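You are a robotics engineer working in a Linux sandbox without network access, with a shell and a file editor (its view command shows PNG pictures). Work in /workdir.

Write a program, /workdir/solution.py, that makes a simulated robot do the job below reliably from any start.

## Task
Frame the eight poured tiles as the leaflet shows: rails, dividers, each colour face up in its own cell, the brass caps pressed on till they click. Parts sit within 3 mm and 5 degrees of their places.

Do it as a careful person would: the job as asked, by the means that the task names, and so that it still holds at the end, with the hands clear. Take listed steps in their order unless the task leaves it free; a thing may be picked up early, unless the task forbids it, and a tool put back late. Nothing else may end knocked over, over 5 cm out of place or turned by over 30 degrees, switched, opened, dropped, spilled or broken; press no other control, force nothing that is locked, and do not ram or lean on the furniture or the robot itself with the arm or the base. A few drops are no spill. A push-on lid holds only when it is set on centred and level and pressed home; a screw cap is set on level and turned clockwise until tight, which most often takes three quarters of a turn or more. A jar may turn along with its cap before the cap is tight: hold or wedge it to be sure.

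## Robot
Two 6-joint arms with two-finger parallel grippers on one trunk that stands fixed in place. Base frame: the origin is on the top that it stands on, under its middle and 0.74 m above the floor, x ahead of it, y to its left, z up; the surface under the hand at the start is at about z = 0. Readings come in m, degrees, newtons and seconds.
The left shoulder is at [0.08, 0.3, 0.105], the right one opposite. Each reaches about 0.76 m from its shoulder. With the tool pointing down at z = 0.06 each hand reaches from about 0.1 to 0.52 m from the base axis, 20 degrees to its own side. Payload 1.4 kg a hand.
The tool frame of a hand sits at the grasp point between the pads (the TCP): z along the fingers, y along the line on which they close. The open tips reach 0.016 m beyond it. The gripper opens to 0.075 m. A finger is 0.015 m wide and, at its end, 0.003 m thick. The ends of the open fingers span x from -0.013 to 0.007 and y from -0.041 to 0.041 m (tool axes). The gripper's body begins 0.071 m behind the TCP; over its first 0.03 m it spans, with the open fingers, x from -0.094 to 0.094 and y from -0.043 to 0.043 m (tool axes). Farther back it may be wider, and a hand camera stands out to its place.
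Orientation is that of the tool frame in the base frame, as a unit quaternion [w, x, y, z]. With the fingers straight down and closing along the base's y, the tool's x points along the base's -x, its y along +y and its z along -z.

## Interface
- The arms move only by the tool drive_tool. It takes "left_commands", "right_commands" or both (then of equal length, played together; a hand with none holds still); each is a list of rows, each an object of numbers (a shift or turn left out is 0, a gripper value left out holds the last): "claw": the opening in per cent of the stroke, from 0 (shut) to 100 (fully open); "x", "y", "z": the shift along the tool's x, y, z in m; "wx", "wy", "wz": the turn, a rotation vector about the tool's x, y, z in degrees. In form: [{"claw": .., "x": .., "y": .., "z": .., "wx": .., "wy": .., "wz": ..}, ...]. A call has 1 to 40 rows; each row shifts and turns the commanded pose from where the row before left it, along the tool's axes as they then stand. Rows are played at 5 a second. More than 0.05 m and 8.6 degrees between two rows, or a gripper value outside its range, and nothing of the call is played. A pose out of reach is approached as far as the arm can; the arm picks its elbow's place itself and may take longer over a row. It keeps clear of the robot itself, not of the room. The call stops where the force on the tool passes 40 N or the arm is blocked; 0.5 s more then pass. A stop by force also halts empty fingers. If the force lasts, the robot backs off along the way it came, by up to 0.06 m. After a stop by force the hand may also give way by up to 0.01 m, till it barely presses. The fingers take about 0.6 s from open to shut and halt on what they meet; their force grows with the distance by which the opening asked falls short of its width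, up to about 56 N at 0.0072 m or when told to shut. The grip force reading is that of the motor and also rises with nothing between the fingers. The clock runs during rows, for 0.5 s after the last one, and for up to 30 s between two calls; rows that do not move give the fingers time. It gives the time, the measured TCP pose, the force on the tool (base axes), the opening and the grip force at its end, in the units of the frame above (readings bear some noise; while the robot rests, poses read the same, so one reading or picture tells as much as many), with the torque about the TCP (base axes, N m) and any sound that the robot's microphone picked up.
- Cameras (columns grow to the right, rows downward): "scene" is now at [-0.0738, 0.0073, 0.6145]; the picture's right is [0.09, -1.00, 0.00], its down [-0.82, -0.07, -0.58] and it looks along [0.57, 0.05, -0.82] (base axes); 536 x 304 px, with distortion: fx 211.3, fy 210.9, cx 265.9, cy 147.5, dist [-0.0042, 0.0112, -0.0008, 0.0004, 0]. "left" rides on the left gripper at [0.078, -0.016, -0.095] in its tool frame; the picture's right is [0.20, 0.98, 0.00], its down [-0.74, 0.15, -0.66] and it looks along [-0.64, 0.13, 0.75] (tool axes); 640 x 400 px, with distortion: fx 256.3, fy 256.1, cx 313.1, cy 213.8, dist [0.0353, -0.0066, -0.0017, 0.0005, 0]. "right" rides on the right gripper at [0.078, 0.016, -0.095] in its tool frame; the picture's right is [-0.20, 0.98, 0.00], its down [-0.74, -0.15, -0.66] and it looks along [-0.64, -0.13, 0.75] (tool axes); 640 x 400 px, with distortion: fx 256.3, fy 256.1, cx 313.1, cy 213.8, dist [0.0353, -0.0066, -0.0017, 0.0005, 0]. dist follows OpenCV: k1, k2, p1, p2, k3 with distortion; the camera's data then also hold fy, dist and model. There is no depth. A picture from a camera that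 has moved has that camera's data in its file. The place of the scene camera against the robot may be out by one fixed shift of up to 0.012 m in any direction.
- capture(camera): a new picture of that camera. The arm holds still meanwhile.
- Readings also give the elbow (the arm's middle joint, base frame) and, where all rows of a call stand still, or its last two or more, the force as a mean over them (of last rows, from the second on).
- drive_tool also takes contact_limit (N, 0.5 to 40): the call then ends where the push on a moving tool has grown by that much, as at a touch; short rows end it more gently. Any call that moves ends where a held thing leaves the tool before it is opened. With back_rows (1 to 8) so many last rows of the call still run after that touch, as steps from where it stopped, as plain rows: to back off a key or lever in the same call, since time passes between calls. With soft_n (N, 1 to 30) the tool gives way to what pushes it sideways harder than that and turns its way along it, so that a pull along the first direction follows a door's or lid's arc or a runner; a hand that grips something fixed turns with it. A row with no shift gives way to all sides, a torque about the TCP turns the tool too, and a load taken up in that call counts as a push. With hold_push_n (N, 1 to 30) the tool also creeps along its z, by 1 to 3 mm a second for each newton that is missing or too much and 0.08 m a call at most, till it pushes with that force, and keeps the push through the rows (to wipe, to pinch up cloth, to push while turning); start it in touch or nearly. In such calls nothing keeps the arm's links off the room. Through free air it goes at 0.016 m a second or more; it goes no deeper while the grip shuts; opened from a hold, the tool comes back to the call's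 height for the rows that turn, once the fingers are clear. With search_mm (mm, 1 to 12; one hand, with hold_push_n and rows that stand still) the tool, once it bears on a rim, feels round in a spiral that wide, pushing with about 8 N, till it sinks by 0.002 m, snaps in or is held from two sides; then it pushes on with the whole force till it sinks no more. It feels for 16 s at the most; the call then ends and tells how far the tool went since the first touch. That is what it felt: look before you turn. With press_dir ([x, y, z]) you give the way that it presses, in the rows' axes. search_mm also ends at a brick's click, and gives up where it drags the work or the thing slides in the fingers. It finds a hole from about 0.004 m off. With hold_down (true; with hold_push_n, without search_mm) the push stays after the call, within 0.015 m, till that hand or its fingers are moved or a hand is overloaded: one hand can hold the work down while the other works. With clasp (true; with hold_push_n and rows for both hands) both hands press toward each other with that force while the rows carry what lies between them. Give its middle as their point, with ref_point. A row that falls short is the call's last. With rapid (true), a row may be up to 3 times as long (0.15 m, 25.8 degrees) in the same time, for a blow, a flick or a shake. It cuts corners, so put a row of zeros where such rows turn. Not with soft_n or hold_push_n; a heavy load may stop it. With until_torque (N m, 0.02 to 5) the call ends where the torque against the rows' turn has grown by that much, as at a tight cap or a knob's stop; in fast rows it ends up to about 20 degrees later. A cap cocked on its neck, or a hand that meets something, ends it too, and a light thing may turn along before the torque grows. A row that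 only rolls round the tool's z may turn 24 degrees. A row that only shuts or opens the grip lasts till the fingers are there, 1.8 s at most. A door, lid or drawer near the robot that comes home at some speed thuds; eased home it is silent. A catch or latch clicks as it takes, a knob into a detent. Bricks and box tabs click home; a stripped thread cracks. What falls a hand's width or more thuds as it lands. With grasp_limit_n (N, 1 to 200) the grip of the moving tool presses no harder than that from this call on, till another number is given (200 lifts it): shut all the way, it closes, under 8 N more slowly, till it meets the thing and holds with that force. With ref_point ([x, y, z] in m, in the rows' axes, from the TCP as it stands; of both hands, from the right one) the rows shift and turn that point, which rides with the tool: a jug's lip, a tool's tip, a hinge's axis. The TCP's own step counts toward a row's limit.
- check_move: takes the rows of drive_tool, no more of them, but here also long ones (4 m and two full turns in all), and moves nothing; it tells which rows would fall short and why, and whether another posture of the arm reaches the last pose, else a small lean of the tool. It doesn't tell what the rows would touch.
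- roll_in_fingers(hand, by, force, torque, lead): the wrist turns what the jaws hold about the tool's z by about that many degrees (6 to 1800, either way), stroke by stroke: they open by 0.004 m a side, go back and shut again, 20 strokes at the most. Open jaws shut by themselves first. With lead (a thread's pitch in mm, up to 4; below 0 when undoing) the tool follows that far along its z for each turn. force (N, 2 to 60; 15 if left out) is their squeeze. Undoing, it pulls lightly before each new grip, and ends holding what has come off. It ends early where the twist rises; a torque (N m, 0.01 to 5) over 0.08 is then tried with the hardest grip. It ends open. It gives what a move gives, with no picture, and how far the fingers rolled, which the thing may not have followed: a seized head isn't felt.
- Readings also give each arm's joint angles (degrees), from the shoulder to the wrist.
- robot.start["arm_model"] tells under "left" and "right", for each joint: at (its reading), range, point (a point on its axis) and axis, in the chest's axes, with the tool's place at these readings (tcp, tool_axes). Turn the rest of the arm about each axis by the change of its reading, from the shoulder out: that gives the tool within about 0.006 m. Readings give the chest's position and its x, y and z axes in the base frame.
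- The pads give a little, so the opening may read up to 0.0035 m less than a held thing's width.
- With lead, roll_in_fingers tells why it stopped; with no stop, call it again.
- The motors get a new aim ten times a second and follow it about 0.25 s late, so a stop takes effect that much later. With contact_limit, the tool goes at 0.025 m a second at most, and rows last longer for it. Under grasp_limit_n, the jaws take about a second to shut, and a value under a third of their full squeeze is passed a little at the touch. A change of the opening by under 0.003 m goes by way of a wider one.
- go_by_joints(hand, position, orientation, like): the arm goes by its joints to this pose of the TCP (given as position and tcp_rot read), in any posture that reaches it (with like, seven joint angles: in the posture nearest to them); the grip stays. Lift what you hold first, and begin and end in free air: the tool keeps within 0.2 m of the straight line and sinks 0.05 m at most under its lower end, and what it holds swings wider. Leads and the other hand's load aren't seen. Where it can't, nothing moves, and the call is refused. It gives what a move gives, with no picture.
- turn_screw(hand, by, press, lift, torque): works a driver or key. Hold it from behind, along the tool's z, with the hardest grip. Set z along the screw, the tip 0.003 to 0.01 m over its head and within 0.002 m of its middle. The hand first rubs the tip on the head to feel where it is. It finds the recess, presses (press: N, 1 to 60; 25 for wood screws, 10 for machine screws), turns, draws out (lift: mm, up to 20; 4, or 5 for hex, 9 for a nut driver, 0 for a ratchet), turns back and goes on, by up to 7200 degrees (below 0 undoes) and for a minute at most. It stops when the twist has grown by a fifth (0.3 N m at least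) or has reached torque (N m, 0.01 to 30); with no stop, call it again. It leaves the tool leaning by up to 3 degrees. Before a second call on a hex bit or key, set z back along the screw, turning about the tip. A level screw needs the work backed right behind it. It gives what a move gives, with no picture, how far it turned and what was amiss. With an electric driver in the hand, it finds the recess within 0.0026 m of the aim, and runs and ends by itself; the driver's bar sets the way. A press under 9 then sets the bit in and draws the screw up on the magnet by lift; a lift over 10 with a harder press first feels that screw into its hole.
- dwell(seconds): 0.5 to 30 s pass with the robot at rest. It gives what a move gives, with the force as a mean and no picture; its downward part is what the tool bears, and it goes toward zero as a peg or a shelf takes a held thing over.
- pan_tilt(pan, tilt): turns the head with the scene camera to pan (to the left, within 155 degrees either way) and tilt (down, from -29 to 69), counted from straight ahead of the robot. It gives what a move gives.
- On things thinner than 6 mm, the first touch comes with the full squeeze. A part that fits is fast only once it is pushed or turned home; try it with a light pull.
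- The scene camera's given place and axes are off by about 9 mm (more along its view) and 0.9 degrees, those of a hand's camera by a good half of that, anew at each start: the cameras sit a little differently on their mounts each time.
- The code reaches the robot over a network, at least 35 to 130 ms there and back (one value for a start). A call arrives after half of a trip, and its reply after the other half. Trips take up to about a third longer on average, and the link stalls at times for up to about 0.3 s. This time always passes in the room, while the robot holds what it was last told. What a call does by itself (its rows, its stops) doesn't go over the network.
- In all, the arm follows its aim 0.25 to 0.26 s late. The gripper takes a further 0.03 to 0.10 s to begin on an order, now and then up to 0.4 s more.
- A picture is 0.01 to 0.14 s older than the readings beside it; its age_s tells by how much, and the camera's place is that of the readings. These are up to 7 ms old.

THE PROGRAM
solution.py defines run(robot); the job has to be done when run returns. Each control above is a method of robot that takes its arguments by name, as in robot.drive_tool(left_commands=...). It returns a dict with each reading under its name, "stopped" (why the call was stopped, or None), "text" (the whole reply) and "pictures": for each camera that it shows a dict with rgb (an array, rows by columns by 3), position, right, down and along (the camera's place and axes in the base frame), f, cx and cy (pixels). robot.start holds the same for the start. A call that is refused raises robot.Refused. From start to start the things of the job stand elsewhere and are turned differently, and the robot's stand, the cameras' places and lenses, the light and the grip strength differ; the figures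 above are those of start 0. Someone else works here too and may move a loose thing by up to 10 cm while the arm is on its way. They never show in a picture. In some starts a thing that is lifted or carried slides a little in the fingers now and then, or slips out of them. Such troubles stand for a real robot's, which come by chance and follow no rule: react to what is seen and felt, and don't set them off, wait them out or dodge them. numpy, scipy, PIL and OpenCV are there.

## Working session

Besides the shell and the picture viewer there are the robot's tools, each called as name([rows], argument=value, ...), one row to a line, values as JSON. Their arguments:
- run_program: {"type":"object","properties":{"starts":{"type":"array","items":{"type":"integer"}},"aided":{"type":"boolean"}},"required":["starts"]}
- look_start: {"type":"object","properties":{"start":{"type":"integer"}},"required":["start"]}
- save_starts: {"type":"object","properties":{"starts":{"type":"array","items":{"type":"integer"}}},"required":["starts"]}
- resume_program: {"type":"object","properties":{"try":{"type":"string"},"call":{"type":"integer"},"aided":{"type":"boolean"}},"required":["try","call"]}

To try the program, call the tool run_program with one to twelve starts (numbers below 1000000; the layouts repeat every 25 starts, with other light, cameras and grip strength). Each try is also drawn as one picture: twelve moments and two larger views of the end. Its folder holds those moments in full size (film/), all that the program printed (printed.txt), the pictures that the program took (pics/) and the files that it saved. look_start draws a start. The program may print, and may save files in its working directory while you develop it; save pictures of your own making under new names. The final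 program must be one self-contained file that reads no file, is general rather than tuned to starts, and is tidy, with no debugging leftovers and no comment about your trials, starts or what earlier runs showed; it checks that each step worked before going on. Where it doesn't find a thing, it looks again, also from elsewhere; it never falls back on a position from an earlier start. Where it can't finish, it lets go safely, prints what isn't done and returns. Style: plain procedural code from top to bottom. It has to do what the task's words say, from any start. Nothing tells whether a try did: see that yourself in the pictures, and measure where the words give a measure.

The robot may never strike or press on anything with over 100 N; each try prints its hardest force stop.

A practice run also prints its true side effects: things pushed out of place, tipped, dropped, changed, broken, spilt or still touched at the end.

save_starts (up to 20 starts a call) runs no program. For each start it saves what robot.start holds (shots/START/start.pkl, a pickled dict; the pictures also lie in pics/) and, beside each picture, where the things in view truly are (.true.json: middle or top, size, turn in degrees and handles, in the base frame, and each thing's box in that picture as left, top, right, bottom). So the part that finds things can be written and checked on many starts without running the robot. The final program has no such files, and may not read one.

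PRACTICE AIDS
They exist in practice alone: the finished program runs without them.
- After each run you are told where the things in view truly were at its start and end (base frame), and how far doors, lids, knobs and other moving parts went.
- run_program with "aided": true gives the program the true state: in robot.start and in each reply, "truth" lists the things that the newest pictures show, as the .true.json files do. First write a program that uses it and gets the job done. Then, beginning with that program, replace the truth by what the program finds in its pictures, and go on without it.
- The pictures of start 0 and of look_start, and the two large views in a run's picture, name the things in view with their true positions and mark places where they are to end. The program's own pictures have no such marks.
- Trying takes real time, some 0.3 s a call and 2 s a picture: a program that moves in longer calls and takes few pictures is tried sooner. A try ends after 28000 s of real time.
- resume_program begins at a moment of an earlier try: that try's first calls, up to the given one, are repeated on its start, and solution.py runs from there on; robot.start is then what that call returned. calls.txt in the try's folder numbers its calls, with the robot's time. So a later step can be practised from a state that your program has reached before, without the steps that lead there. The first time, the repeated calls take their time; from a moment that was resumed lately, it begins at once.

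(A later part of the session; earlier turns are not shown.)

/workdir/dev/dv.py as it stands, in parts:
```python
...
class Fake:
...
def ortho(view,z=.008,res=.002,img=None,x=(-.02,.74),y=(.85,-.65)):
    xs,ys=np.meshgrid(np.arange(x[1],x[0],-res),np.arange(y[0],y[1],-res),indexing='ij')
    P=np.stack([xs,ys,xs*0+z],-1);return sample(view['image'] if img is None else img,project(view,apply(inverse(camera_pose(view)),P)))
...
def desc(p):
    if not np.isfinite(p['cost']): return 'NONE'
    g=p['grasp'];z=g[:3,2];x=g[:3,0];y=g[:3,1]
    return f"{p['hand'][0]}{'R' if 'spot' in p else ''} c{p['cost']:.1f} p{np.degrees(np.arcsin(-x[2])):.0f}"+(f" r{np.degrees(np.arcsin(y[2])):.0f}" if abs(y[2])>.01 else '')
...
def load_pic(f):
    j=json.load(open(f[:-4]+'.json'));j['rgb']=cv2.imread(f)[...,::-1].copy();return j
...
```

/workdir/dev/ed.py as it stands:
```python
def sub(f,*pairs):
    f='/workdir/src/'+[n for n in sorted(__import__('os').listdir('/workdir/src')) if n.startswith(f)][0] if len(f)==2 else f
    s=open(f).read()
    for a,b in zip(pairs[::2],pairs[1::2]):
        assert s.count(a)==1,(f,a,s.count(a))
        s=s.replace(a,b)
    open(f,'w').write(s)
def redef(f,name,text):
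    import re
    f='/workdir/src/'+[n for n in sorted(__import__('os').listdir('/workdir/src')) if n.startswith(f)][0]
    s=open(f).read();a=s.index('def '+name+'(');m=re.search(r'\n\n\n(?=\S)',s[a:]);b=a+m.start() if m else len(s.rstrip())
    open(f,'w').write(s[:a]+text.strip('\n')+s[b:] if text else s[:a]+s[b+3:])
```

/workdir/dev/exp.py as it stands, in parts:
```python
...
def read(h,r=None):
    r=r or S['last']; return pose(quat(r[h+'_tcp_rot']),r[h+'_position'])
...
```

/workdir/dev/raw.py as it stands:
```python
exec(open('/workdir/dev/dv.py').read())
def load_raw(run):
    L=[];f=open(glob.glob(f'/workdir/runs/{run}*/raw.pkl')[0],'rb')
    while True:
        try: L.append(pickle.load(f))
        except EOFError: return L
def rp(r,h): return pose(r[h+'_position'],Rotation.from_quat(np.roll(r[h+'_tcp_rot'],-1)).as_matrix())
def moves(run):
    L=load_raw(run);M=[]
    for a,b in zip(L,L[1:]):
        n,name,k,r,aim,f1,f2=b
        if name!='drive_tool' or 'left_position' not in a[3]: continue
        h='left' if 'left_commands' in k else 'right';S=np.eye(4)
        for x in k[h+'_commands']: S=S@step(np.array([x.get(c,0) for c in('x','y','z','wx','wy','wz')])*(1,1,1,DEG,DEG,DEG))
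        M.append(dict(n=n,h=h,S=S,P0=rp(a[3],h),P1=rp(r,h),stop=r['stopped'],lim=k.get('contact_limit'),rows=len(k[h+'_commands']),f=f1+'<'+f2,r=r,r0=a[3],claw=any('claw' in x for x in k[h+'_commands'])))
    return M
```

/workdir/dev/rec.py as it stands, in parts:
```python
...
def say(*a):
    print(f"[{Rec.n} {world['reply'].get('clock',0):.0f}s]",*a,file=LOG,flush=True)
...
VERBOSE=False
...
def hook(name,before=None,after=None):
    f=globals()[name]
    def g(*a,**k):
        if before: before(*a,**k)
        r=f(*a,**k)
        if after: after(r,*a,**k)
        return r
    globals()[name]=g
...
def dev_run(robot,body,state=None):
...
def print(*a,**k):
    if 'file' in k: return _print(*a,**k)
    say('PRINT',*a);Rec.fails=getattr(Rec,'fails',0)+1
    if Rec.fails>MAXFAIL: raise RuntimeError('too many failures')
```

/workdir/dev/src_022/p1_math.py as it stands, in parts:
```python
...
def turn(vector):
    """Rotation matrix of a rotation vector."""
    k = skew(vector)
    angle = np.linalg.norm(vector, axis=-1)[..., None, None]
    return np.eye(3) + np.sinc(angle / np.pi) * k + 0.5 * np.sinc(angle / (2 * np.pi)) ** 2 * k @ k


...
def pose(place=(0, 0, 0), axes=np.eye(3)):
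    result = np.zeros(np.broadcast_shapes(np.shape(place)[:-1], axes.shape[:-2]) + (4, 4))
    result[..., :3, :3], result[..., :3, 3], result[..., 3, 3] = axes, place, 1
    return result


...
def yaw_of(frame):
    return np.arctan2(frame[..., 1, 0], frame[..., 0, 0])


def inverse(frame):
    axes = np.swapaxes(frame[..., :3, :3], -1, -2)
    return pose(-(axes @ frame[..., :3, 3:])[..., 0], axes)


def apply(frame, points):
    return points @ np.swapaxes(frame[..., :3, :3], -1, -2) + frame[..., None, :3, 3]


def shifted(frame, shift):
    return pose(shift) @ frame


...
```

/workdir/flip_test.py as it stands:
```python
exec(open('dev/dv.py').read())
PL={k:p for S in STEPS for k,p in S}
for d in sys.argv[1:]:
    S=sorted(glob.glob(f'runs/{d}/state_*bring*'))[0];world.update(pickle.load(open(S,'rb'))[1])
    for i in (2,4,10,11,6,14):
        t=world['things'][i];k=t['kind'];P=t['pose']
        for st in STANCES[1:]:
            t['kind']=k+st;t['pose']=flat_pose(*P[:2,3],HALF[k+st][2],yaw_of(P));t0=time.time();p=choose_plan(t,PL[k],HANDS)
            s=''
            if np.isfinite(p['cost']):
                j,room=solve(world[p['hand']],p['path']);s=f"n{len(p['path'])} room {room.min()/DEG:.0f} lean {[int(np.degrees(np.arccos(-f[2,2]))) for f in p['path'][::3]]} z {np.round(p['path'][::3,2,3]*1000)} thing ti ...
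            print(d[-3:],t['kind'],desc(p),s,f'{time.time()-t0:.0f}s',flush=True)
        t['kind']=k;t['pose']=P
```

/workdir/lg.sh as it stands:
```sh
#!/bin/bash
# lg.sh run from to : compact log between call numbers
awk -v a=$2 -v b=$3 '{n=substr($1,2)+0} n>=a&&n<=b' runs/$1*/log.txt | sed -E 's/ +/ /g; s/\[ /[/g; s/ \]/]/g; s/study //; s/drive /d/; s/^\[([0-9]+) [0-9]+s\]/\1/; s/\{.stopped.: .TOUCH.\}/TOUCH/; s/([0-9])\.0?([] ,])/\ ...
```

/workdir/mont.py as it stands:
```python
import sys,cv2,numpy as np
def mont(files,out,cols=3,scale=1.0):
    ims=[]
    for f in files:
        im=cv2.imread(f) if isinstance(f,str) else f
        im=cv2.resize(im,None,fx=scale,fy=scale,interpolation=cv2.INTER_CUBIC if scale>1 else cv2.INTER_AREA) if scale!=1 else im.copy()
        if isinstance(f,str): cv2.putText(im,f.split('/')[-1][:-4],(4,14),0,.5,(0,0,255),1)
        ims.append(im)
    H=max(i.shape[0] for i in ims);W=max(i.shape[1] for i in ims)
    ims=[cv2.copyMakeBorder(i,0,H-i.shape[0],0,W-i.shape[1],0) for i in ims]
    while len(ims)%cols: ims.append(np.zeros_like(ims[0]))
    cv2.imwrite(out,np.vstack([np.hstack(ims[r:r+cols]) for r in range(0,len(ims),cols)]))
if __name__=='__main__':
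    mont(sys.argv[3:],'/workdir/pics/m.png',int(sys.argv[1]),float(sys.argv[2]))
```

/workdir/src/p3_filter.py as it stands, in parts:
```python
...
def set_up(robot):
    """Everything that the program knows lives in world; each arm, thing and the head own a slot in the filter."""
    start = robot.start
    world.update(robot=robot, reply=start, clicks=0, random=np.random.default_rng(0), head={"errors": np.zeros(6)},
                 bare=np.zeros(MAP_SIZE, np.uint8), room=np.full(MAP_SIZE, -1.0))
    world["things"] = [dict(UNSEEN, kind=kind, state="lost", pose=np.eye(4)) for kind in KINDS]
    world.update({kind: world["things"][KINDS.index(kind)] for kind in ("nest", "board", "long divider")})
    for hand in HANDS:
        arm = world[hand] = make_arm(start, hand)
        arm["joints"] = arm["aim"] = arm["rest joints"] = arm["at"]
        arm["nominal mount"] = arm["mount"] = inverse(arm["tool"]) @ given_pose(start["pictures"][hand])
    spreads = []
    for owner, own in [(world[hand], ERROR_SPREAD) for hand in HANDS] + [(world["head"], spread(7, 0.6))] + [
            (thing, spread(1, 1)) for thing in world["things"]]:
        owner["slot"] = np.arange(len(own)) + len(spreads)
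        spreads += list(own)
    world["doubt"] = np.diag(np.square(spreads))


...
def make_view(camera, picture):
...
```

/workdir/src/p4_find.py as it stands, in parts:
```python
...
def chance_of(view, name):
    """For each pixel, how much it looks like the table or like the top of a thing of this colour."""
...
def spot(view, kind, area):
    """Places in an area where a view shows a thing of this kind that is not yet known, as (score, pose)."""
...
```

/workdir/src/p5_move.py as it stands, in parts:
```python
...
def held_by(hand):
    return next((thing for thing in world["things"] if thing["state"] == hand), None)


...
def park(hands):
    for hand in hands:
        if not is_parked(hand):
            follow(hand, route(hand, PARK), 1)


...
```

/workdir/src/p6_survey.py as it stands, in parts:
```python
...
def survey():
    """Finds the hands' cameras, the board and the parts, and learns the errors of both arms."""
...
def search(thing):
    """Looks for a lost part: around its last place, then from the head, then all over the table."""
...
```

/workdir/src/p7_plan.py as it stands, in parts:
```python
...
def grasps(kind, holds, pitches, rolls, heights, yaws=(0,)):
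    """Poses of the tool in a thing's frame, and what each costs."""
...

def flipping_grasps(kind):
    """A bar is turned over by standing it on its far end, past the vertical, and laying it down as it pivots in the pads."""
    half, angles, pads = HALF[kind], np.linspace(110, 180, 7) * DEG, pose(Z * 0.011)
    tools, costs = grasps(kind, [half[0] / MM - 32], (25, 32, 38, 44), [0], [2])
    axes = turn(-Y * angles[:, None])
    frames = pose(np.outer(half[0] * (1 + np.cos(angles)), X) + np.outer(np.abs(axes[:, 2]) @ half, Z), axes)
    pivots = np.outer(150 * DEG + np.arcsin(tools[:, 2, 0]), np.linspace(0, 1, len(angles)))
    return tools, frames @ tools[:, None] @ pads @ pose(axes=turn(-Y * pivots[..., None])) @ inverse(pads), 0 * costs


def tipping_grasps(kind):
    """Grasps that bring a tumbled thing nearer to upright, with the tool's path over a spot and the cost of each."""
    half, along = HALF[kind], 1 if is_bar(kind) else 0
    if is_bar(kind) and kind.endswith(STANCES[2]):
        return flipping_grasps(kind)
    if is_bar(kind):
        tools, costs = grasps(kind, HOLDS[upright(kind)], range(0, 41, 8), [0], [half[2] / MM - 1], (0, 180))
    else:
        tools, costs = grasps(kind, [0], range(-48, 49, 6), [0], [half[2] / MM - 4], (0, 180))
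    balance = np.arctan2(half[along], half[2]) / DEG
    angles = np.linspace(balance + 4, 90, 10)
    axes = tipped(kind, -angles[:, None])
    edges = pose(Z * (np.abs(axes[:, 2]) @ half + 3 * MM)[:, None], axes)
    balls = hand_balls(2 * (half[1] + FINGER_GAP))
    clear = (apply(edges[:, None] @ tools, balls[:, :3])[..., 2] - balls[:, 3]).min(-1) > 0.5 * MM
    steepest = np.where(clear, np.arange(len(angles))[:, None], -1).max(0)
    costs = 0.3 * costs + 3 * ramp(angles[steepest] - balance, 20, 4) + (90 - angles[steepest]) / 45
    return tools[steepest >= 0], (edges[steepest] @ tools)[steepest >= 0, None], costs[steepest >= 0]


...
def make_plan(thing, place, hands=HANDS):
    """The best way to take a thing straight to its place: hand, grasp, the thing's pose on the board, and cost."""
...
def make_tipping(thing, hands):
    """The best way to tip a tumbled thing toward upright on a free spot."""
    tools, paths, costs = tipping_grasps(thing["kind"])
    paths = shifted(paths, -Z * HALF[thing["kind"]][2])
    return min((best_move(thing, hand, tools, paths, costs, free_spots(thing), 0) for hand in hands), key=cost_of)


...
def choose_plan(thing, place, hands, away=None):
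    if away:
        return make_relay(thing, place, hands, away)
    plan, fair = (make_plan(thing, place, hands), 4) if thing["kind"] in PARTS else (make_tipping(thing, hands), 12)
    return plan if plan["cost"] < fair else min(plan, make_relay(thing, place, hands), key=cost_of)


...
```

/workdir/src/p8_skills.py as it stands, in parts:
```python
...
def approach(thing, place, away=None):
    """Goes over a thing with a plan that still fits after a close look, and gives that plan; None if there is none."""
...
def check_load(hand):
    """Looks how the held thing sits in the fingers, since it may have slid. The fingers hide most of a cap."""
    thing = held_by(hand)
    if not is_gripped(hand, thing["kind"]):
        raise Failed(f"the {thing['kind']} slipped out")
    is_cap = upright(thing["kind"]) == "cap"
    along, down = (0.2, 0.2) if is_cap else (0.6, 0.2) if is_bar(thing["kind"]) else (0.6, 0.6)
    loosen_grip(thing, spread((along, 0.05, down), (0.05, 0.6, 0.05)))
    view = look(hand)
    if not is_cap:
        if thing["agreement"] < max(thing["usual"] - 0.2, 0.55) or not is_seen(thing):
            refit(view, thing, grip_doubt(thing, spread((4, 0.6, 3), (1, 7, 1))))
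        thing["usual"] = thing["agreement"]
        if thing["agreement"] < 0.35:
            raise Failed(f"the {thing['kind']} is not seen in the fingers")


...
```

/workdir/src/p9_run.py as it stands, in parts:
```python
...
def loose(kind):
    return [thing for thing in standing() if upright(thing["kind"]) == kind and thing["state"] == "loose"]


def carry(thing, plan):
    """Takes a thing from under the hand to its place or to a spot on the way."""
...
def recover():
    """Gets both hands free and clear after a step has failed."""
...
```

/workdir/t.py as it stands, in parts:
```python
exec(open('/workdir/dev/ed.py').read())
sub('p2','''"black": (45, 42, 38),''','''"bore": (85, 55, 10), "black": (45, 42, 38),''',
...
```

```bash
cd /workdir; export OPENBLAS_NUM_THREADS=1; cat > /tmp/e.py <<'E'
exec(open('/workdir/dev/ed.py').read())
redef('p7','flipping_grasps','''def flipping_grasps(kind, side, pitches, last_pitch):
    """A bar held near one end is stood on the other, past the vertical, and laid down as it pivots in the pads."""
    half, angles, pads = HALF[kind], np.linspace(110, 180, 7) * DEG, pose(Z * 0.011)
    tools, _ = grasps(kind, [side * (half[0] / MM - 32)], pitches, [0], [2])
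    axes = turn(-side * Y * angles[:, None])
    frames = pose(np.outer(side * half[0] * (1 + np.cos(angles)), X) + np.outer(np.abs(axes[:, 2]) @ half, Z), axes)
    pivots = np.outer((side * 180 + last_pitch) * DEG + np.arcsin(tools[:, 2, 0]), np.linspace(0, 1, len(angles)))
    paths = frames @ tools[:, None] @ pads @ pose(axes=turn(-Y * pivots[..., None])) @ inverse(pads)
    lack = np.maximum(2 * MM - apply(paths, FINGER_BALLS[:3, :3])[..., 2].min(-1), 0)
    return tools, shifted(paths, Z * lack[..., None]), np.zeros(len(tools))
''')
sub('p7','''        return flipping_grasps(kind)
''','''        ways = flipping_grasps(kind, 1, (30, 44), -25), flipping_grasps(kind, -1, (-18, -10, 0, 10), 30)
        return map(np.concatenate, zip(*ways))
''','''    plan, fair = (make_plan(thing, place, hands), 4) if thing["kind"] in PARTS else (make_tipping(thing, hands), 12)
    return plan if plan["cost"] < fair else''','''    plan = make_plan(thing, place, hands) if thing["kind"] in PARTS else make_tipping(thing, hands)
    return plan if plan["cost"] < 4 + 1.5 * thing["moves"] else''')
sub('p3','state="lost", pose=np.eye(4))','state="lost", pose=np.eye(4), moves=0)')
sub('p8','''    thing = held_by(hand)
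    if len(path) > 1:
''','''    thing = held_by(hand)
    thing["moves"] += 1
    if len(path) > 1:
''')
sub('/workdir/flip_test.py',"t=world['things'][i];","t=world['things'][i];t['moves']=3;","for i in (2,4,10,11,6,14)","for i in (2,3,4,10,11)","STANCES[1:]","STANCES[2:]")
E
python3 /tmp/e.py; (python3 flip_test.py 022_start103 022_start107 022_start105 > a.txt & python3 flip_test.py 022_start108 022_start109 023_start111 > b.txt; wait; cat a.txt b.txt)
```

```text
103 long rail upside down lR c1.1 p-0 n7 room 10 lean [110, 70, 29] z [239. 155.  18.] thing tilt 110 1s
103 long rail upside down lR c0.9 p-10 n7 room 15 lean [99, 64, 29] z [255. 169.  31.] thing tilt 110 1s
103 short rail upside down rR c0.4 p-18 n7 room 9 lean [92, 61, 29] z [124.  83.  18.] thing tilt 110 5s
103 long divider upside down rR c1.1 p-10 n7 room 17 lean [100, 65, 29] z [199. 129.  18.] thing tilt 110 2s
103 short divider upside down rR c2.0 p10 n1 room 17 lean [10] z [19.] thing tilt 0 13s
107 long rail upside down lR c0.4 p-10 n7 room 17 lean [100, 65, 29] z [242. 156.  18.] thing tilt 110 2s
107 long rail upside down lR c0.9 p-0 n7 room 10 lean [110, 70, 29] z [239. 155.  18.] thing tilt 110 2s
107 short rail upside down rR c1.0 p-18 n7 room 23 lean [92, 61, 30] z [137.  96.  31.] thing tilt 110 5s
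107 long divider upside down rR c2.3 p-10 n7 room 14 lean [100, 65, 29] z [199. 129.  18.] thing tilt 110 2s
107 short divider upside down rR c3.0 p25 n1 room 35 lean [25] z [19.] thing tilt 0 12s
105 long rail upside down rR c0.1 p-10 n7 room 12 lean [100, 65, 29] z [242. 156.  18.] thing tilt 110 1s
105 long rail upside down lR c2.4 p-18 n7 room 28 lean [92, 61, 29] z [244. 157.  18.] thing tilt 110 1s
105 short rail upside down rR c1.0 p-18 n7 room 10 lean [91, 60, 29] z [137.  96.  31.] thing tilt 110 4s
105 long divider upside down rR c1.3 p-18 n7 room 12 lean [91, 60, 29] z [214. 142.  31.] thing tilt 110 2s
105 short divider upside down rR c2.1 p10 n1 room 20 lean [10] z [19.] thing tilt 0 13s
108 long rail upside down lR c2.8 p-0 n7 room 11 lean [110, 70, 29] z [239. 155.  18.] thing tilt 110 1s
108 long rail upside down lR c0.9 p-0 n7 room 13 lean [110, 70, 29] z [239. 155.  18.] thing tilt 110 1s
108 short rail upside down rR c0.3 p-18 n7 room 10 lean [92, 61, 29] z [124.  83.  18.] thing tilt 110 4s
108 long divider upside down rR c3.2 p-10 n7 room 16 lean [100, 65, 29] z [199. 129.  18.] thing tilt 110 2s
108 short divider upside down rR c2.2 p10 n1 room 36 lean [10] z [19.] thing tilt 0 14s
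109 long rail upside down lR c0.9 p-0 n7 room 8 lean [110, 70, 29] z [239. 155.  18.] thing tilt 110 2s
109 long rail upside down lR c1.9 p-0 n7 room 7 lean [110, 70, 29] z [239. 155.  18.] thing tilt 110 1s
109 short rail upside down rR c0.4 p-18 n7 room 10 lean [92, 61, 29] z [124.  83.  18.] thing tilt 110 6s
109 long divider upside down rR c1.2 p-10 n7 room 15 lean [100, 65, 29] z [199. 129.  18.] thing tilt 110 3s
109 short divider upside down rR c3.0 p20 n1 room 32 lean [19] z [19.] thing tilt 0 12sTraceback (most recent call last):
  File "/workdir/flip_test.py", line 4, in <module>
    S=sorted(glob.glob(f'runs/{d}/state_*bring*'))[0];world.update(pickle.load(open(S,'rb'))[1])
      ~~~~~~~~~~~~~~~~~~~~~~~~~~~~~~~~~~~~~~~~~~~~^^^
IndexError: list index out of range
```

```bash
cd /workdir; export OPENBLAS_NUM_THREADS=1; cat > /tmp/e.py <<'E'
exec(open('/workdir/dev/ed.py').read())
sub('p7','''    return tools, shifted(paths, Z * lack[..., None]), np.zeros(len(tools))
''','''    clear = (apply(paths, BODY_BALLS[:, :3])[..., 2] - BODY_BALLS[:, 3]).min((1, 2)) > 8 * MM
    return tools[clear], shifted(paths, Z * lack[..., None])[clear], np.zeros(clear.sum())
''','flipping_grasps(kind, 1, (30, 44), -25), flipping_grasps(kind, -1, (-18, -10, 0, 10), 30)','flipping_grasps(kind, 1, (34, 40, 45), -25), flipping_grasps(kind, -1, (-18, -10, 0, 10), 30)')
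E
python3 /tmp/e.py; cat > t5.py <<'E'
exec(open('dev/dv.py').read())
PL={k:p for S in STEPS for k,p in S}
for k in ('long rail','short rail','long divider','short divider'):
    tools,paths,costs=tipping_grasps(k+STANCES[2]);print(k,np.round(np.degrees(np.arcsin(-tools[:,2,0]))))
for d in ('022_start103','022_start107','022_start105'):
    S=sorted(glob.glob(f'runs/{d}/state_*bring*'))[9];world.update(pickle.load(open(S,'rb'))[1]);t=[t for t in world['things'][11:14] if t['state']=='loose'][0];k=t['kind'];t['kind']=k+STANCES[2];t['moves']=0
    for i in range(3):
        t0=time.time();p=choose_plan(t,PL[k],HANDS);print(d,desc(p),len(p['path']),np.round(p['spot'][:3,3]*1000),round(time.time()-t0),flush=True)
        if len(p['path'])>1: break
        t['pose']=p['spot'];t['moves']+=1
E
python3 t5.py
```

```text
long rail [ 34.  40.  45. -18. -10.  -0.  10.]
short rail [ 34.  40.  45. -18.]
long divider [ 34.  40.  45. -18. -10.  -0.  10.]
short divider [34. 40. 45.]Traceback (most recent call last):
  File "/workdir/t5.py", line 6, in <module>
    S=sorted(glob.glob(f'runs/{d}/state_*bring*'))[9];world.update(pickle.load(open(S,'rb'))[1]);t=[t for t in world['things'][11:14] if t['state']=='loose'][0];k=t['kind'];t['kind']=k+STANCES[2];t['moves']=0
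      ~~~~~~~~~~~~~~~~~~~~~~~~~~~~~~~~~~~~~~~~~~~~^^^
IndexError: list index out of range
```

```bash
cd /workdir; export OPENBLAS_NUM_THREADS=1; sed -i "s/bring\*'))\[9\]/bring*'))[:10][-1]/" t5.py; python3 t5.py
```

```text
long rail [ 34.  40.  45. -18. -10.  -0.  10.]
short rail [ 34.  40.  45. -18.]
long divider [ 34.  40.  45. -18. -10.  -0.  10.]
short divider [34. 40. 45.]
022_start103 rR c2.0 p10 1 [ 454. -188.    5.] 8
022_start103 lR c3.4 p40 7 [175. -25.   5.] 4
022_start107 rR c0.8 p45 7 [ 131. -119.    5.] 4
022_start105 rR c0.6 p34 7 [ 192. -145.    5.] 4
```

```bash
cd /workdir; cp solution.py dev/exp_drop.py; cat > dev/exp_flip.py <<'E'
exec(open('/workdir/dev/dv.py').read())
exec(open('/workdir/dev/rec.py').read())
MAXFAIL=30;VERBOSE=True
PL={k:p for S in STEPS for k,p in S}
_cp=choose_plan
def choose_plan(t,*a):
    if not t.get('fake'): return _cp(t,*a)
    k=t['kind'];t['kind']=k+STANCES[2]
    try: return _cp(t,*a)
    finally: t['kind']=k
def _b(h,s,p):
    t=held_by(h)
    if t.get('fake') and len(p)>1: t['fake']=False;t['kind']+=STANCES[2]
hook('put_down',_b)
def body():
    survey();rng=np.random.default_rng(int(abs(world['things'][2]['pose'][0,3])*1e6))
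    for k in rng.permutation(['long rail','short divider','long divider','short rail']):
        k=str(k)
        try:
            recover()
            t=min(loose(k),key=lambda t:make_plan(t,PL[k])['cost']);say('=== PART',k);t['fake']=True
            for i in range(5):
                plan=approach(t,PL[k])
                if not plan: break
                carry(t,plan)
                if t['state']=='lost': search(t)
                if t['state']!='loose' or t['kind'] in PARTS and not t['fake']: break
            t['fake']=False
        except (Failed,world['robot'].Refused) as e: print('F',e)
    recover();park(HANDS)
def run(robot):
    dev_run(robot,body)
E
cp dev/exp_flip.py solution.py; python3 -c "compile(open('solution.py').read(),'s','exec')"
```

```text
(no output)
```

run_program(starts=[122,123,124], aided=true)

```text
start 122: the program ran to its end; ended at 584 s after 247 calls; force stops 0; side effects: none; picture: runs/024_start122/film.png
truly, at the start (base frame, m): long frame rail middle [0.511, 0.013, 0.006], turned -88.0 degrees; short frame rail middle [0.409, -0.335, 0.006], turned -166.0 degrees; long frame rail middle [0.179, 0.014, 0.006], turned -100.0 degrees; short frame rail middle [0.3, -0.22, 0.006], turned 8.0 degrees; long divider middle [0.343, -0.285, 0.005], turned 0.0 degrees; short divider middle [0.426, -0.211, 0.005], turned -87.0 degrees; short divider middle [0.458, -0.212, 0.005], turned -90.0 degrees; short divider middle [0.526, -0.379, 0.005], turned -97.0 degrees; teal poured tile middle [0.388, 0.242, 0.01], turned 115.0 degrees; gold poured tile middle [0.276, 0.226, 0.01], turned -136.0 degrees; cream poured tile middle [0.485, 0.442, 0.01], turned 51.0 degrees; blue poured tile middle [0.302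, 0.333, 0.01], turned 6.0 degrees; purple poured tile middle [0.501, 0.345, 0.01], turned 130.0 degrees; pink poured tile middle [0.487, 0.235, 0.01], turned -111.0 degrees; red poured tile middle [0.153, 0.226, 0.01], turned -135.0 degrees; corner cap middle [0.686, -0.201, 0.007], turned 103.0 degrees
truly, at the end (base frame, m): long frame rail middle [0.511, 0.013, 0.006], turned -88.0 degrees; short frame rail middle [0.409, -0.335, 0.006], turned -166.0 degrees; long frame rail middle [0.179, 0.014, 0.006], turned -100.0 degrees; short frame rail middle [0.359, 0.457, 0.006], turned 96.0 degrees; long divider middle [0.121, -0.008, 0.005], turned 83.0 degrees; short divider middle [0.426, -0.211, 0.005], turned -87.0 degrees; short divider middle [0.302, -0.297, 0.006], turned -152.0 degrees; short divider middle [0.526, -0.379, 0.005], turned -97.0 degrees; teal poured tile middle [0.388, 0.242, 0.01], turned 115.0 degrees; gold poured tile middle [0.276, 0.226, 0.01], turned -136.0 degrees; cream poured tile middle [0.485, 0.442, 0.01], turned 51.0 degrees; green poured tile middle [0.266, 0.458, 0.01], turned 61.0 degrees; blue poured tile middle [0.302, 0.333, 0.01], turned 6.0 degrees; purple poured tile middle [0.501, 0.345, 0.01], turned 130.0 degrees; pink poured tile middle [0.487, 0.235, 0.01], turned -111.0 degrees; red poured tile middle [0.153, 0.226, 0.01], turned -135.0 degrees

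start 123: the program ran to its end; ended at 29 s after 20 calls; force stops 0; side effects: none; picture: runs/024_start123/film.png
truly, at the start (base frame, m): long frame rail middle [0.495, -0.061, 0.006], turned -90.0 degrees; short frame rail middle [0.138, -0.12, 0.006], turned -141.0 degrees; long frame rail middle [0.249, -0.013, 0.006], turned -93.0 degrees; short frame rail middle [0.252, -0.277, 0.006], turned -2.0 degrees; long divider middle [0.315, -0.381, 0.005], turned -10.0 degrees; short divider middle [0.422, -0.264, 0.005], turned -87.0 degrees; short divider middle [0.471, -0.284, 0.005], turned -71.0 degrees; short divider middle [0.59, -0.333, 0.005], turned 68.0 degrees; teal poured tile middle [0.255, 0.334, 0.01], turned -78.0 degrees; gold poured tile middle [0.308, 0.21, 0.01], turned 59.0 degrees; cream poured tile middle [0.664, 0.315, 0.01], turned -167.0 degrees; green poured tile middle [0.141, 0.006, 0.01], turned 152.0 degrees; blue poured tile middle [0.429, 0.351, 0.01], turned -157.0 degrees; purple poured tile middle [0.386, 0.26, 0.01], turned -84.0 degrees; pink poured tile middle [0.214, 0.254, 0.01], turned -93.0 degrees; red poured tile middle [0.487, 0.177, 0.01], turned -80.0 degrees
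truly, at the end (base frame, m): long frame rail middle [0.495, -0.061, 0.006], turned -90.0 degrees; short frame rail middle [0.138, -0.12, 0.006], turned -141.0 degrees; long frame rail middle [0.249, -0.013, 0.006], turned -93.0 degrees; short frame rail middle [0.252, -0.277, 0.006], turned -2.0 degrees; long divider middle [0.315, -0.381, 0.005], turned -10.0 degrees; short divider middle [0.422, -0.264, 0.005], turned -87.0 degrees; short divider middle [0.471, -0.284, 0.005], turned -71.0 degrees; short divider middle [0.59, -0.333, 0.005], turned 68.0 degrees; teal poured tile middle [0.255, 0.334, 0.01], turned -78.0 degrees; gold poured tile middle [0.308, 0.21, 0.01], turned 59.0 degrees; cream poured tile middle [0.664, 0.315, 0.01], turned -167.0 degrees; green poured tile middle [0.141, 0.006, 0.01], turned 152.0 degrees; blue poured tile middle [0.429, 0.351, 0.01], turned -157.0 degrees; purple poured tile middle [0.386, 0.26, 0.01], turned -84.0 degrees; pink poured tile middle [0.214, 0.254, 0.01], turned -93.0 degrees; red poured tile middle [0.487, 0.177, 0.01], turned -80.0 degrees
~^^
  File "/workdir/src/p6_survey.py", line 91, in survey
    raise Failed("the board is not in sight")
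<run_path>.Failed: the board is not in sight

start 124: the program ran to its end; ended at 96 s after 40 calls; force stops 0; side effects: frame spine is still touched; picture: runs/024_start124/film.png
truly, at the start (base frame, m): long frame rail middle [0.507, 0.006, 0.006], turned -88.0 degrees; short frame rail middle [0.277, -0.344, 0.006], turned 5.0 degrees; long frame rail middle [0.151, 0.027, 0.006], turned 107.0 degrees; short frame rail middle [0.167, -0.205, 0.006], turned -2.0 degrees; long divider middle [0.331, -0.3, 0.005], turned -1.0 degrees; short divider middle [0.599, -0.204, 0.005], turned 76.0 degrees; short divider middle [0.471, -0.217, 0.005], turned 49.0 degrees; short divider middle [0.527, -0.33, 0.005], turned 13.0 degrees; teal poured tile middle [0.394, 0.427, 0.01], turned 140.0 degrees; gold poured tile middle [0.493, 0.3, 0.01], turned -84.0 degrees; cream poured tile middle [0.607, 0.359, 0.01], turned 21.0 degrees; green poured tile middle [0.362, 0.263, 0.01], turned -93.0 degrees; purple poured tile middle [0.489, 0.219, 0.01], turned 115.0 degrees; pink poured tile middle [0.244, 0.252, 0.01], turned 77.0 degrees; red poured tile middle [0.03, 0.132, 0.01], turned -154.0 degrees; corner cap middle [0.35, -0.192, 0.007], turned -77.0 degrees
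truly, at the end (base frame, m): long frame rail middle [0.507, 0.006, 0.006], turned -88.0 degrees; short frame rail middle [0.277, -0.344, 0.006], turned 5.0 degrees; long frame rail middle [0.151, 0.027, 0.006], turned 107.0 degrees; short frame rail middle [0.167, -0.205, 0.006], turned -2.0 degrees; long divider middle [0.333, -0.3, 0.064], turned -1.0 degrees; short divider middle [0.599, -0.204, 0.005], turned 76.0 degrees; short divider middle [0.471, -0.217, 0.005], turned 49.0 degrees; short divider middle [0.527, -0.33, 0.005], turned 13.0 degrees; teal poured tile middle [0.394, 0.427, 0.01], turned 140.0 degrees; gold poured tile middle [0.493, 0.3, 0.01], turned -84.0 degrees; cream poured tile middle [0.607, 0.359, 0.01], turned 21.0 degrees; green poured tile middle [0.362, 0.263, 0.01], turned -93.0 degrees; blue poured tile middle [0.226, 0.398, 0.01], turned 121.0 degrees; purple poured tile middle [0.489, 0.219, 0.01], turned 115.0 degrees; pink poured tile middle [0.244, 0.252, 0.01], turned 77.0 degrees; red poured tile middle [0.03, 0.132, 0.01], turned -154.0 degrees
 151, in set_aside
    raise Failed(f"there is no room for the {thing['kind']}")
<run_path>.Failed: there is no room for the long divider upside down
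```

```bash
cd /workdir; ./lg.sh 024_start122 0 999 | grep -E "PART|PUT|EXAMINED|PRINT|plan |real|SEARCH"; echo; ./lg.sh 024_start123 0 99 | tail -22 | cut -c1-150; echo; ./lg.sh 024_start124 25 99 220 | head -30
```

```text
28 === PART long divider
28 plan long divider upside down [341 -305] rR c1.2 p-10 [340 5 18]
39 PUT long divider upside down 7 [340 5 18]
39 PRINT F the right arm can't get over that place
40 PRINT F there is no room for the long divider upside down
40 PUT long divider upside down 1 [121 -24 5]
47 === PART short divider
47 plan short divider upside down [457 -234] rR c2.3 p10 [331 -307 5]
58 PUT short divider 1 [331 -307 5]
64 plan short divider upside down [332 -307] rR c1.1 p45 [33 -130 5]
75 PUT short divider upside down 7 [33 -130 5]
89 SEARCH short divider upside down [32.82 -129.86 5]
97 EXAMINED True short divider on its side [65 -153 6] tilt 1 from [65 -153] [([0.066, -0.136, 0.006], -8, 90)]
97 plan short divider on its side [65 -153] lR c1.4 p8 [297 -333 6]
109 PUT short divider on its side 1 [297 -333 6]
116 SEARCH short divider on its side [297.2 -333.26 6]
126 EXAMINED True short divider on its side [306 -339 6] tilt 3 from [305 -339] [([0.307, -0.319, 0.006], -136, 90)]
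126 plan short divider on its side [306 -339] rR c1.5 p16 [644 -337 6]
137 PUT short divider on its side 1 [644 -337 6]
144 SEARCH short divider on its side [643.94 -336.8 6]
152 EXAMINED True short divider on its side [653 -344 6] tilt 1 from [655 -347] [([0.655, -0.32, 0.006], -131, 90)]
152 plan short divider on its side [653 -344] rR c8.4 p28 r-18 [300 -316 6]
164 PUT short divider on its side 1 [300 -316 6]
171 SEARCH short divider on its side [300.12 -316.24 6]
179 EXAMINED True short divider on its side [300 -317 6] tilt 2 from [301 -317] [([0.302, -0.297, 0.006], -152, 90)]
179 === PART short rail
179 plan short rail upside down [298 -240] rR c1 p-18 [364 -45 19]
190 PUT short rail upside down 7 [364 -45 19]
204 SEARCH short rail upside down [364.12 -45.14 18.93]
212 EXAMINED True short rail upside down [363 -34 19] tilt 1 from [361 -36] [([0.362, -0.013, 0.019], -90, 180)]
212 plan short rail upside down [363 -34] lR c1.4 p45 [368 424 6]
224 PUT short rail upside down 7 [368 424 6]
238 SEARCH short rail upside down [368.07 424.35 6]
246 EXAMINED True short rail [366 438 6] tilt 1 from [365 439] [([0.359, 0.457, 0.006], 96, 0)]
247 real 848.4356279373169

1 dl 4 154.3 F [-1.8, -0.2, -2.4] op 0.075 
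2 dl 2 0 F [-1, -0.2, -1.1] op 0.075 
4 dl 13 546 F [0.1, -0.5, -0.7] op 0.075 
5 dl 2 0 F [-0.8, 1.5, 1.5] op 0.075 
6 dl 7 290.6 F [-1.9, 0.9, 3] op 0.075 
7 dr 4 151.8 F [-0.4, -0.7, -2.2] op 0.0751 
8 dr 2 0 F [-0.1, -0.9, -0.4] op 0.0751 
10 dr 14 545 F [1, -1.4, 2.7] op 0.0751 
11 dr 2 0 F [-0.9, 0.9, -1.9] op 0.0751 
12 dr 7 285.4 F [3.4, 1.8, -5.8] op 0.0751 
20 Traceback (most recent call last):
 File "<string>", line 79, in dev_run
 File "solution.py", line 16, in body
 survey();rng=np.random.default_rng(int(abs(world['things'][2]['pose'][0,3])*1e6))
 ~~~~~~^^
 File "/workdir/src/p6_survey.py", line 91, in survey
 raise Failed("the board is not in sight")
<run_path>.Failed: the board is not in sight

20 real 40.22917413711548

25 dr 4 158.5 F [0.1, -0.6, -0.3] op 0.0751 
26 r 0.99 cam 0.7 
27 dr 7 273.6 F [4.8, 2.5, 1.4] op 0.0751 
28 r 0.97 cam 2.6 
28 === PART long divider
28 plan long divider upside down [327 -308] rR c1.2 p-10 [337 17 18]
29 dr 2 0 F [-0.5, 0.4, 0.3] op 0.0336 
30 dr 6 235 F [-1.8, 0.7, 0.9] op 0.0336 
31 r 0.97 cam 0.8 
32 dr 2 0 F [1.6, 0.1, 1] op 0.0225 
33 dr 2 41.3 F [0.2, -0.3, 0.3] op 0.0225 
34 r 0.94 cam 2.1 
35 dr 1 3.5 F [-3, 1.4, 0.8] op 0.0225 
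36 dr 3 9.9 12 F [0, 0.8, -0.1] op 0.0225 
37 dr 2 0 F [-2.4, 0, 0.6] op 0.0109 
37 pinch [89.6 0.7 29.6] op [0.075, 0.0109]
38 dr 2 34.3 F [-2.6, 0.1, -0.9] op 0.0109 
39 r 0.93 cam 0.3 held 121:1.00:0.94 slid [-0.5 0 -0.1] 
39 PUT long divider upside down 7 [337 17 18]
39 PRINT F the right arm can't get over that place
40 dr 2 28.4 F [-4.9, -0.1, -1.8] op 0.0109 
40 PRINT F there is no room for the long divider upside down
40 PRINT F there is no room for the long divider upside down
40 PRINT F there is no room for the long divider upside down
40 Traceback (most recent call last):
40 real 139.93551874160767
```

View /workdir/runs/024_start123/film.png

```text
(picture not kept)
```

```bash
cd /workdir; export OPENBLAS_NUM_THREADS=1; ./lg.sh 024_start122 72 118 200 | grep -v -E "dl 2 0 |dr 2 0 "; ./lg.sh 024_start122 188 204 200; ./lg.sh 024_start122 222 238 200;ls runs/024_start123/pics | head -30
```

```text
72 dr 3 9.7 12 F [-0.1, -0.2, 1.3] op 0.0228 
73 pinch [-16.6 1 35.3] op [0.0755, 0.0108]
74 dr 2 35.3 F [-0.8, 1.2, -1.1] op 0.0108 
75 r 0.93 cam 0.4 held 21:0.90:0.67 slid [-0.7 -0.2 0.3] 
75 PUT short divider upside down 7 [33 -130 5]
76 dr 4 64.8 F [-2.6, 0.6, -2.4] op 0.0105 
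77 dr 30 323.5 F [-0.1, -0.9, 1.1] op 0.0105 
78 r 0.00 cam 0 held 24:0.79:0.67 slid [-0.1 -0 -0.1] 
79 dr 2 25 25 F [0.4, 0, 3.3] op 0.0105 
80 dr 3 15.9 25 F [-1.8, -0.5, 3.1] op 0.0105 
81 dr 4 19.3 25 F [-1.5, 0.8, 7.7] op 0.0105 
82 dr 5 24.5 25 F [-0.3, 1.4, 15.4] op 0.0105 
83 dr 7 30.2 25 F [-0.3, 0.3, 3.7] op 0.0105 TOUCH
84 dr 11 73.1 25 F [0, -1.2, 1.6] op 0.0105 TOUCH
85 dr 39 85.3 8 F [-0.4, -0.7, -0.3] op 0.0105 TOUCH
86 dr 38 86.3 8 F [0.5, -0.1, 1.1] op 0.0105 TOUCH
88 dr 5 20 F [-2.2, 0, -0.3] op 0.0148 
89 dr 4 39.1 F [0.8, 1.9, -0.2] op 0.0148 
89 SEARCH short divider upside down [32.82 -129.86 5]
90 dr 17 46.6 F [0.9, -1.1, -2.2] op 0.0148 
91 r 0.99 cam 1.5 
92 dr 14 116.8 F [-0.6, -0.6, 1.2] op 0.0148 
93 r 0.98 cam 0.6 
94 dr 10 41.4 F [-0.3, 1.3, 2.5] op 0.0148 
95 r 0.95 cam 0.8 
96 dr 2 11.4 F [0.9, 1.2, 1.3] op 0.0148 
97 r 0.97 cam 0.3 
97 EXAMINED True short divider on its side [65 -153 6] tilt 1 from [65 -153] [([0.066, -0.136, 0.006], -8, 90)]
97 plan short divider on its side [65 -153] lR c1.4 p8 [297 -333 6]
99 dr 29 1120.2 F [0.6, 0.7, -0.4] op 0.0148 
100 dl 38 1532.5 F [0.5, -2.4, 1.7] op 0.0322 
101 l 0.99 cam 1 
103 dl 2 38 F [-0.6, -0.4, 1.1] op 0.0213 
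104 l 0.97 cam 0.5 
105 dl 1 2.8 F [-0.1, 2, 0.4] op 0.0213 
106 dl 2 8.7 12 F [0.8, 0, 0.4] op 0.0213 
107 pinch [17.2 -0.4 14] op [0.0091, 0.0148]
108 dl 2 34.8 F [0.4, 2.5, -2] op 0.0091 
109 l 0.98 cam 0.4 held 121:0.82:0.92 slid [1.1 -0.2 -0.1] 
109 PUT short divider on its side 1 [297 -333 6]
110 dl 28 164.2 F [0.2, -0.5, 0.9] op 0.0091 
111 l 0.96 cam 1.2 held 121:0.99:0.96 slid [0 -0.2 0.1] 
112 dl 7 28.4 8 F [0.3, 1.4, 1.6] op 0.0091 
113 dl 1 0.9 8 F [0.8, 0.5, 0.8] op 0.0091 
115 dl 5 20 F [1.6, -4.1, -0.2] op 0.0127 
116 dl 3 37.5 F [0.8, -0.1, -2.7] op 0.0127 
116 SEARCH short divider on its side [297.2 -333.26 6]
117 dl 40 1746.1 F [2.3, -3.8, -4.6] op 0.0127 
118 dl 6 223.8 F [3.7, -2.3, -4.7] op 0.0127 
188 dr 2 0 F [-1.7, -1.1, 0.4] op 0.0213 
188 pinch [47.1 -1 28.7] op [0.0127, 0.0213]
189 dr 2 34.8 F [0.2, 0.3, -2.2] op 0.0213 
190 r 0.93 cam 0.7 held 114:1.00:0.91 slid [0.6 -0 0.2] 
190 PUT short rail upside down 7 [364 -45 19]
191 dr 7 107.8 F [1.8, 0.7, 0.8] op 0.0213 
192 dr 23 271.7 F [0.1, -0.5, 1.5] op 0.0213 
193 r 0.00 cam 0 held 108:0.94:0.20 slid [-0 0 -0] 
194 dr 2 25.2 25 F [-0.3, 0.8, 0.8] op 0.0213 
195 dr 5 24.2 25 F [0.6, 2.7, 4.4] op 0.0213 
196 dr 6 35.7 25 F [0.1, -1.3, 12.2] op 0.0213 
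197 dr 7 42.7 25 F [0.1, 0.8, 2.3] op 0.0213 
198 dr 4 7.2 25 F [-1.6, -1.5, 0.4] op 0.0213 
199 dr 5 22.9 25 F [1, -0.9, 4.4] op 0.0213 
200 dr 14 23.6 8 F [2.7, 0.4, 1.3] op 0.0214 TOUCH
201 dr 4 4.5 8 F [1.4, 0.1, 1.2] op 0.0214 TOUCH
202 dr 2 0 F [-2, -0.3, -0.5] op 0.0253 
203 dr 5 20.7 F [0.1, 0.8, -1.9] op 0.0254 
204 dr 3 39.2 F [0.2, -0.8, -1.4] op 0.0254 
204 SEARCH short rail upside down [364.12 -45.14 18.93]
222 dl 2 0 F [1, 0.1, 1.4] op 0.021 
222 pinch [-34 -0.1 50.5] op [0.021, 0.0254]
223 dl 2 34.6 F [-1.2, -0.4, -2.2] op 0.021 
224 l 0.91 cam 0.6 held 52:0.88:0.67 slid [-0.7 -0.2 -0.3] 
224 PUT short rail upside down 7 [368 424 6]
225 dl 7 109.3 F [-3, 1.1, -2.2] op 0.021 
226 dl 27 258.9 F [-0.4, 0.4, 1] op 0.021 
227 l 0.80 cam 1.5 held 51:0.92:0.67 slid [0.4 0.3 0.5] 
228 dl 2 24.1 25 F [2.8, -3.3, 0.7] op 0.021 
229 dl 3 24.5 25 F [0.9, 0.7, 2.7] op 0.021 
230 dl 4 28.6 25 F [0.4, -1.6, 6.8] op 0.021 
231 dl 5 32.3 25 F [-1.9, -1.1, 6.4] op 0.0209 
232 dl 4 28.8 25 F [2.6, -2, 2.5] op 0.0209 
233 dl 3 23.6 25 F [1.8, 0.1, 1.3] op 0.0206 
234 dl 8 21.2 8 F [0.9, -0.2, 0.1] op 0.0206 TOUCH
235 dl 2 7.2 8 F [-1.2, -0.2, 0.3] op 0.0206 TOUCH
236 dl 2 0 F [0.7, -0.4, 0.8] op 0.0241 
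237 dl 5 20.4 F [-0.1, 0.4, -0.5] op 0.0241 
238 dl 3 38 F [0.4, 0.2, -1.4] op 0.0241 
238 SEARCH short rail upside down [368.07 424.35 6]
000_left.json
000_left.png
000_right.json
000_right.png
000_scene.json
000_scene.png
003_left.json
003_left.png
011_right.json
011_right.png
017_scene.json
017_scene.png
019_scene.json
019_scene.png
021_scene.json
021_scene.png
023_scene.json
023_scene.png
```

```bash
cd /workdir; export OPENBLAS_NUM_THREADS=1; cat t3.py | head -40; cat > t6.py <<'E'
exec(open('dev/dv.py').read())
st=pickle.load(open('shots/23/start.pkl','rb'));set_up(Fake(st))
for h in HANDS: world[h]['joints']=PARK
for n in (17,19,21,23):
    v=make_view('scene',load_pic(f'runs/024_start123/pics/0{n}_scene.png'))
    r=sorted(spot(v,'nest',np.array([0.0, 0.8, -0.8, 0.8])),key=lambda e:-e[0])[:3]
    print(n,[(round(float(s),2),np.round(f[:2,3]*1000),round(yaw_of(f)/DEG)) for s,f in r])
E
python3 t6.py
```

```text
exec(open('dev/raw.py').read())
for m in moves(sys.argv[1]):
    if int(sys.argv[2])<=m['n']<=int(sys.argv[3]):
        c=gap(m['P0'],m['P0']@m['S'])/spread(1,1);d=gap(m['P0'],m['P1'])/spread(1,1)
        print(m['n'],m['h'][0],m['rows'],m['lim'] or '-','T' if m['stop'] else ' ',np.round(c[:3],1),np.round((d-c)[:3],1),np.round((d-c)[3:],1),np.round(m['P1'][:3,3]*1000,1),m['r'][m['h']+'_contact_force'])
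17 [(0.16, array([376., -20.]), 1), (0.16, array([376., -40.]), 1)]
19 []
21 []
23 [(0.21, array([378., -14.]), 1), (0.19, array([378., -28.]), 1)]
```

```bash
cd /workdir; export OPENBLAS_NUM_THREADS=1; cat > t6.py <<'E'
exec(open('dev/dv.py').read())
st=pickle.load(open('shots/23/start.pkl','rb'));ims=[]
for d in sorted(glob.glob('runs/02[234]_*')):
    set_up(Fake(st))
    for h in HANDS: world[h]['joints']=PARK
    f=sorted(glob.glob(d+'/pics/*_scene.png'))[1]
    v=make_view('scene',load_pic(f))
    r=sorted(spot(v,'nest',np.array([0.0, 0.8, -0.8, 0.8])),key=lambda e:-e[0])[:2]
    print(d[5:],[(round(float(s),2),np.round(f[:2,3]*1000),round(yaw_of(f)/DEG)) for s,f in r])
    if d[-3:] in ('123','122'):
        ims+=[cv2.resize(np.clip(ortho(v,.011,.001,i,(.2,.56),(.24,-.26)),0,255).astype(np.uint8)[...,::-1],None,fx=1.2,fy=1.2) for i in (v['image'],np.dstack([chance_of(v,'dark')*255]*3))]
mont(ims,'pics/m.png',2,1)
E
python3 t6.py
```

```text
022_start103 [(0.7, array([358.,  32.]), 0), (0.25, array([358.,  10.]), 0)]
022_start105 [(0.64, array([374., -62.]), 1), (0.21, array([ 374., -116.]), 0)]
022_start107 [(0.67, array([366.,  66.]), 1), (0.22, array([366., 118.]), 1)]
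022_start108 [(0.71, array([356.,  28.]), 1), (0.24, array([356.,  -4.]), 0)]
022_start109 [(0.5, array([372.,  30.]), 0), (0.15, array([420.,  30.]), 0)]
022_start110 [(0.65, array([356., -84.]), 1), (0.24, array([ 356., -106.]), 0)]
023_start111 [(0.62, array([ 342., -184.]), 0), (0.32, array([ 342., -210.]), 0)]
023_start112 [(0.67, array([368.,  34.]), 0), (0.2, array([368.,  68.]), 0)]
023_start113 [(0.6, array([ 362., -154.]), 0), (0.23, array([ 362., -176.]), 0)]
023_start114 [(0.55, array([370., -62.]), 0), (0.17, array([326., -64.]), 1)]
023_start117 [(0.44, array([380.,  26.]), 0), (0.17, array([312., 790.]), 1)]
023_start120 [(0.68, array([372.,  24.]), 1), (0.21, array([372.,  44.]), 0)]
024_start122 [(0.6, array([372.,   4.]), 0), (0.21, array([372.,  42.]), 0)]
024_start123 [(0.16, array([376., -20.]), 1), (0.16, array([376., -40.]), 1)]
024_start124 [(0.35, array([376.,  18.]), 0)]
```

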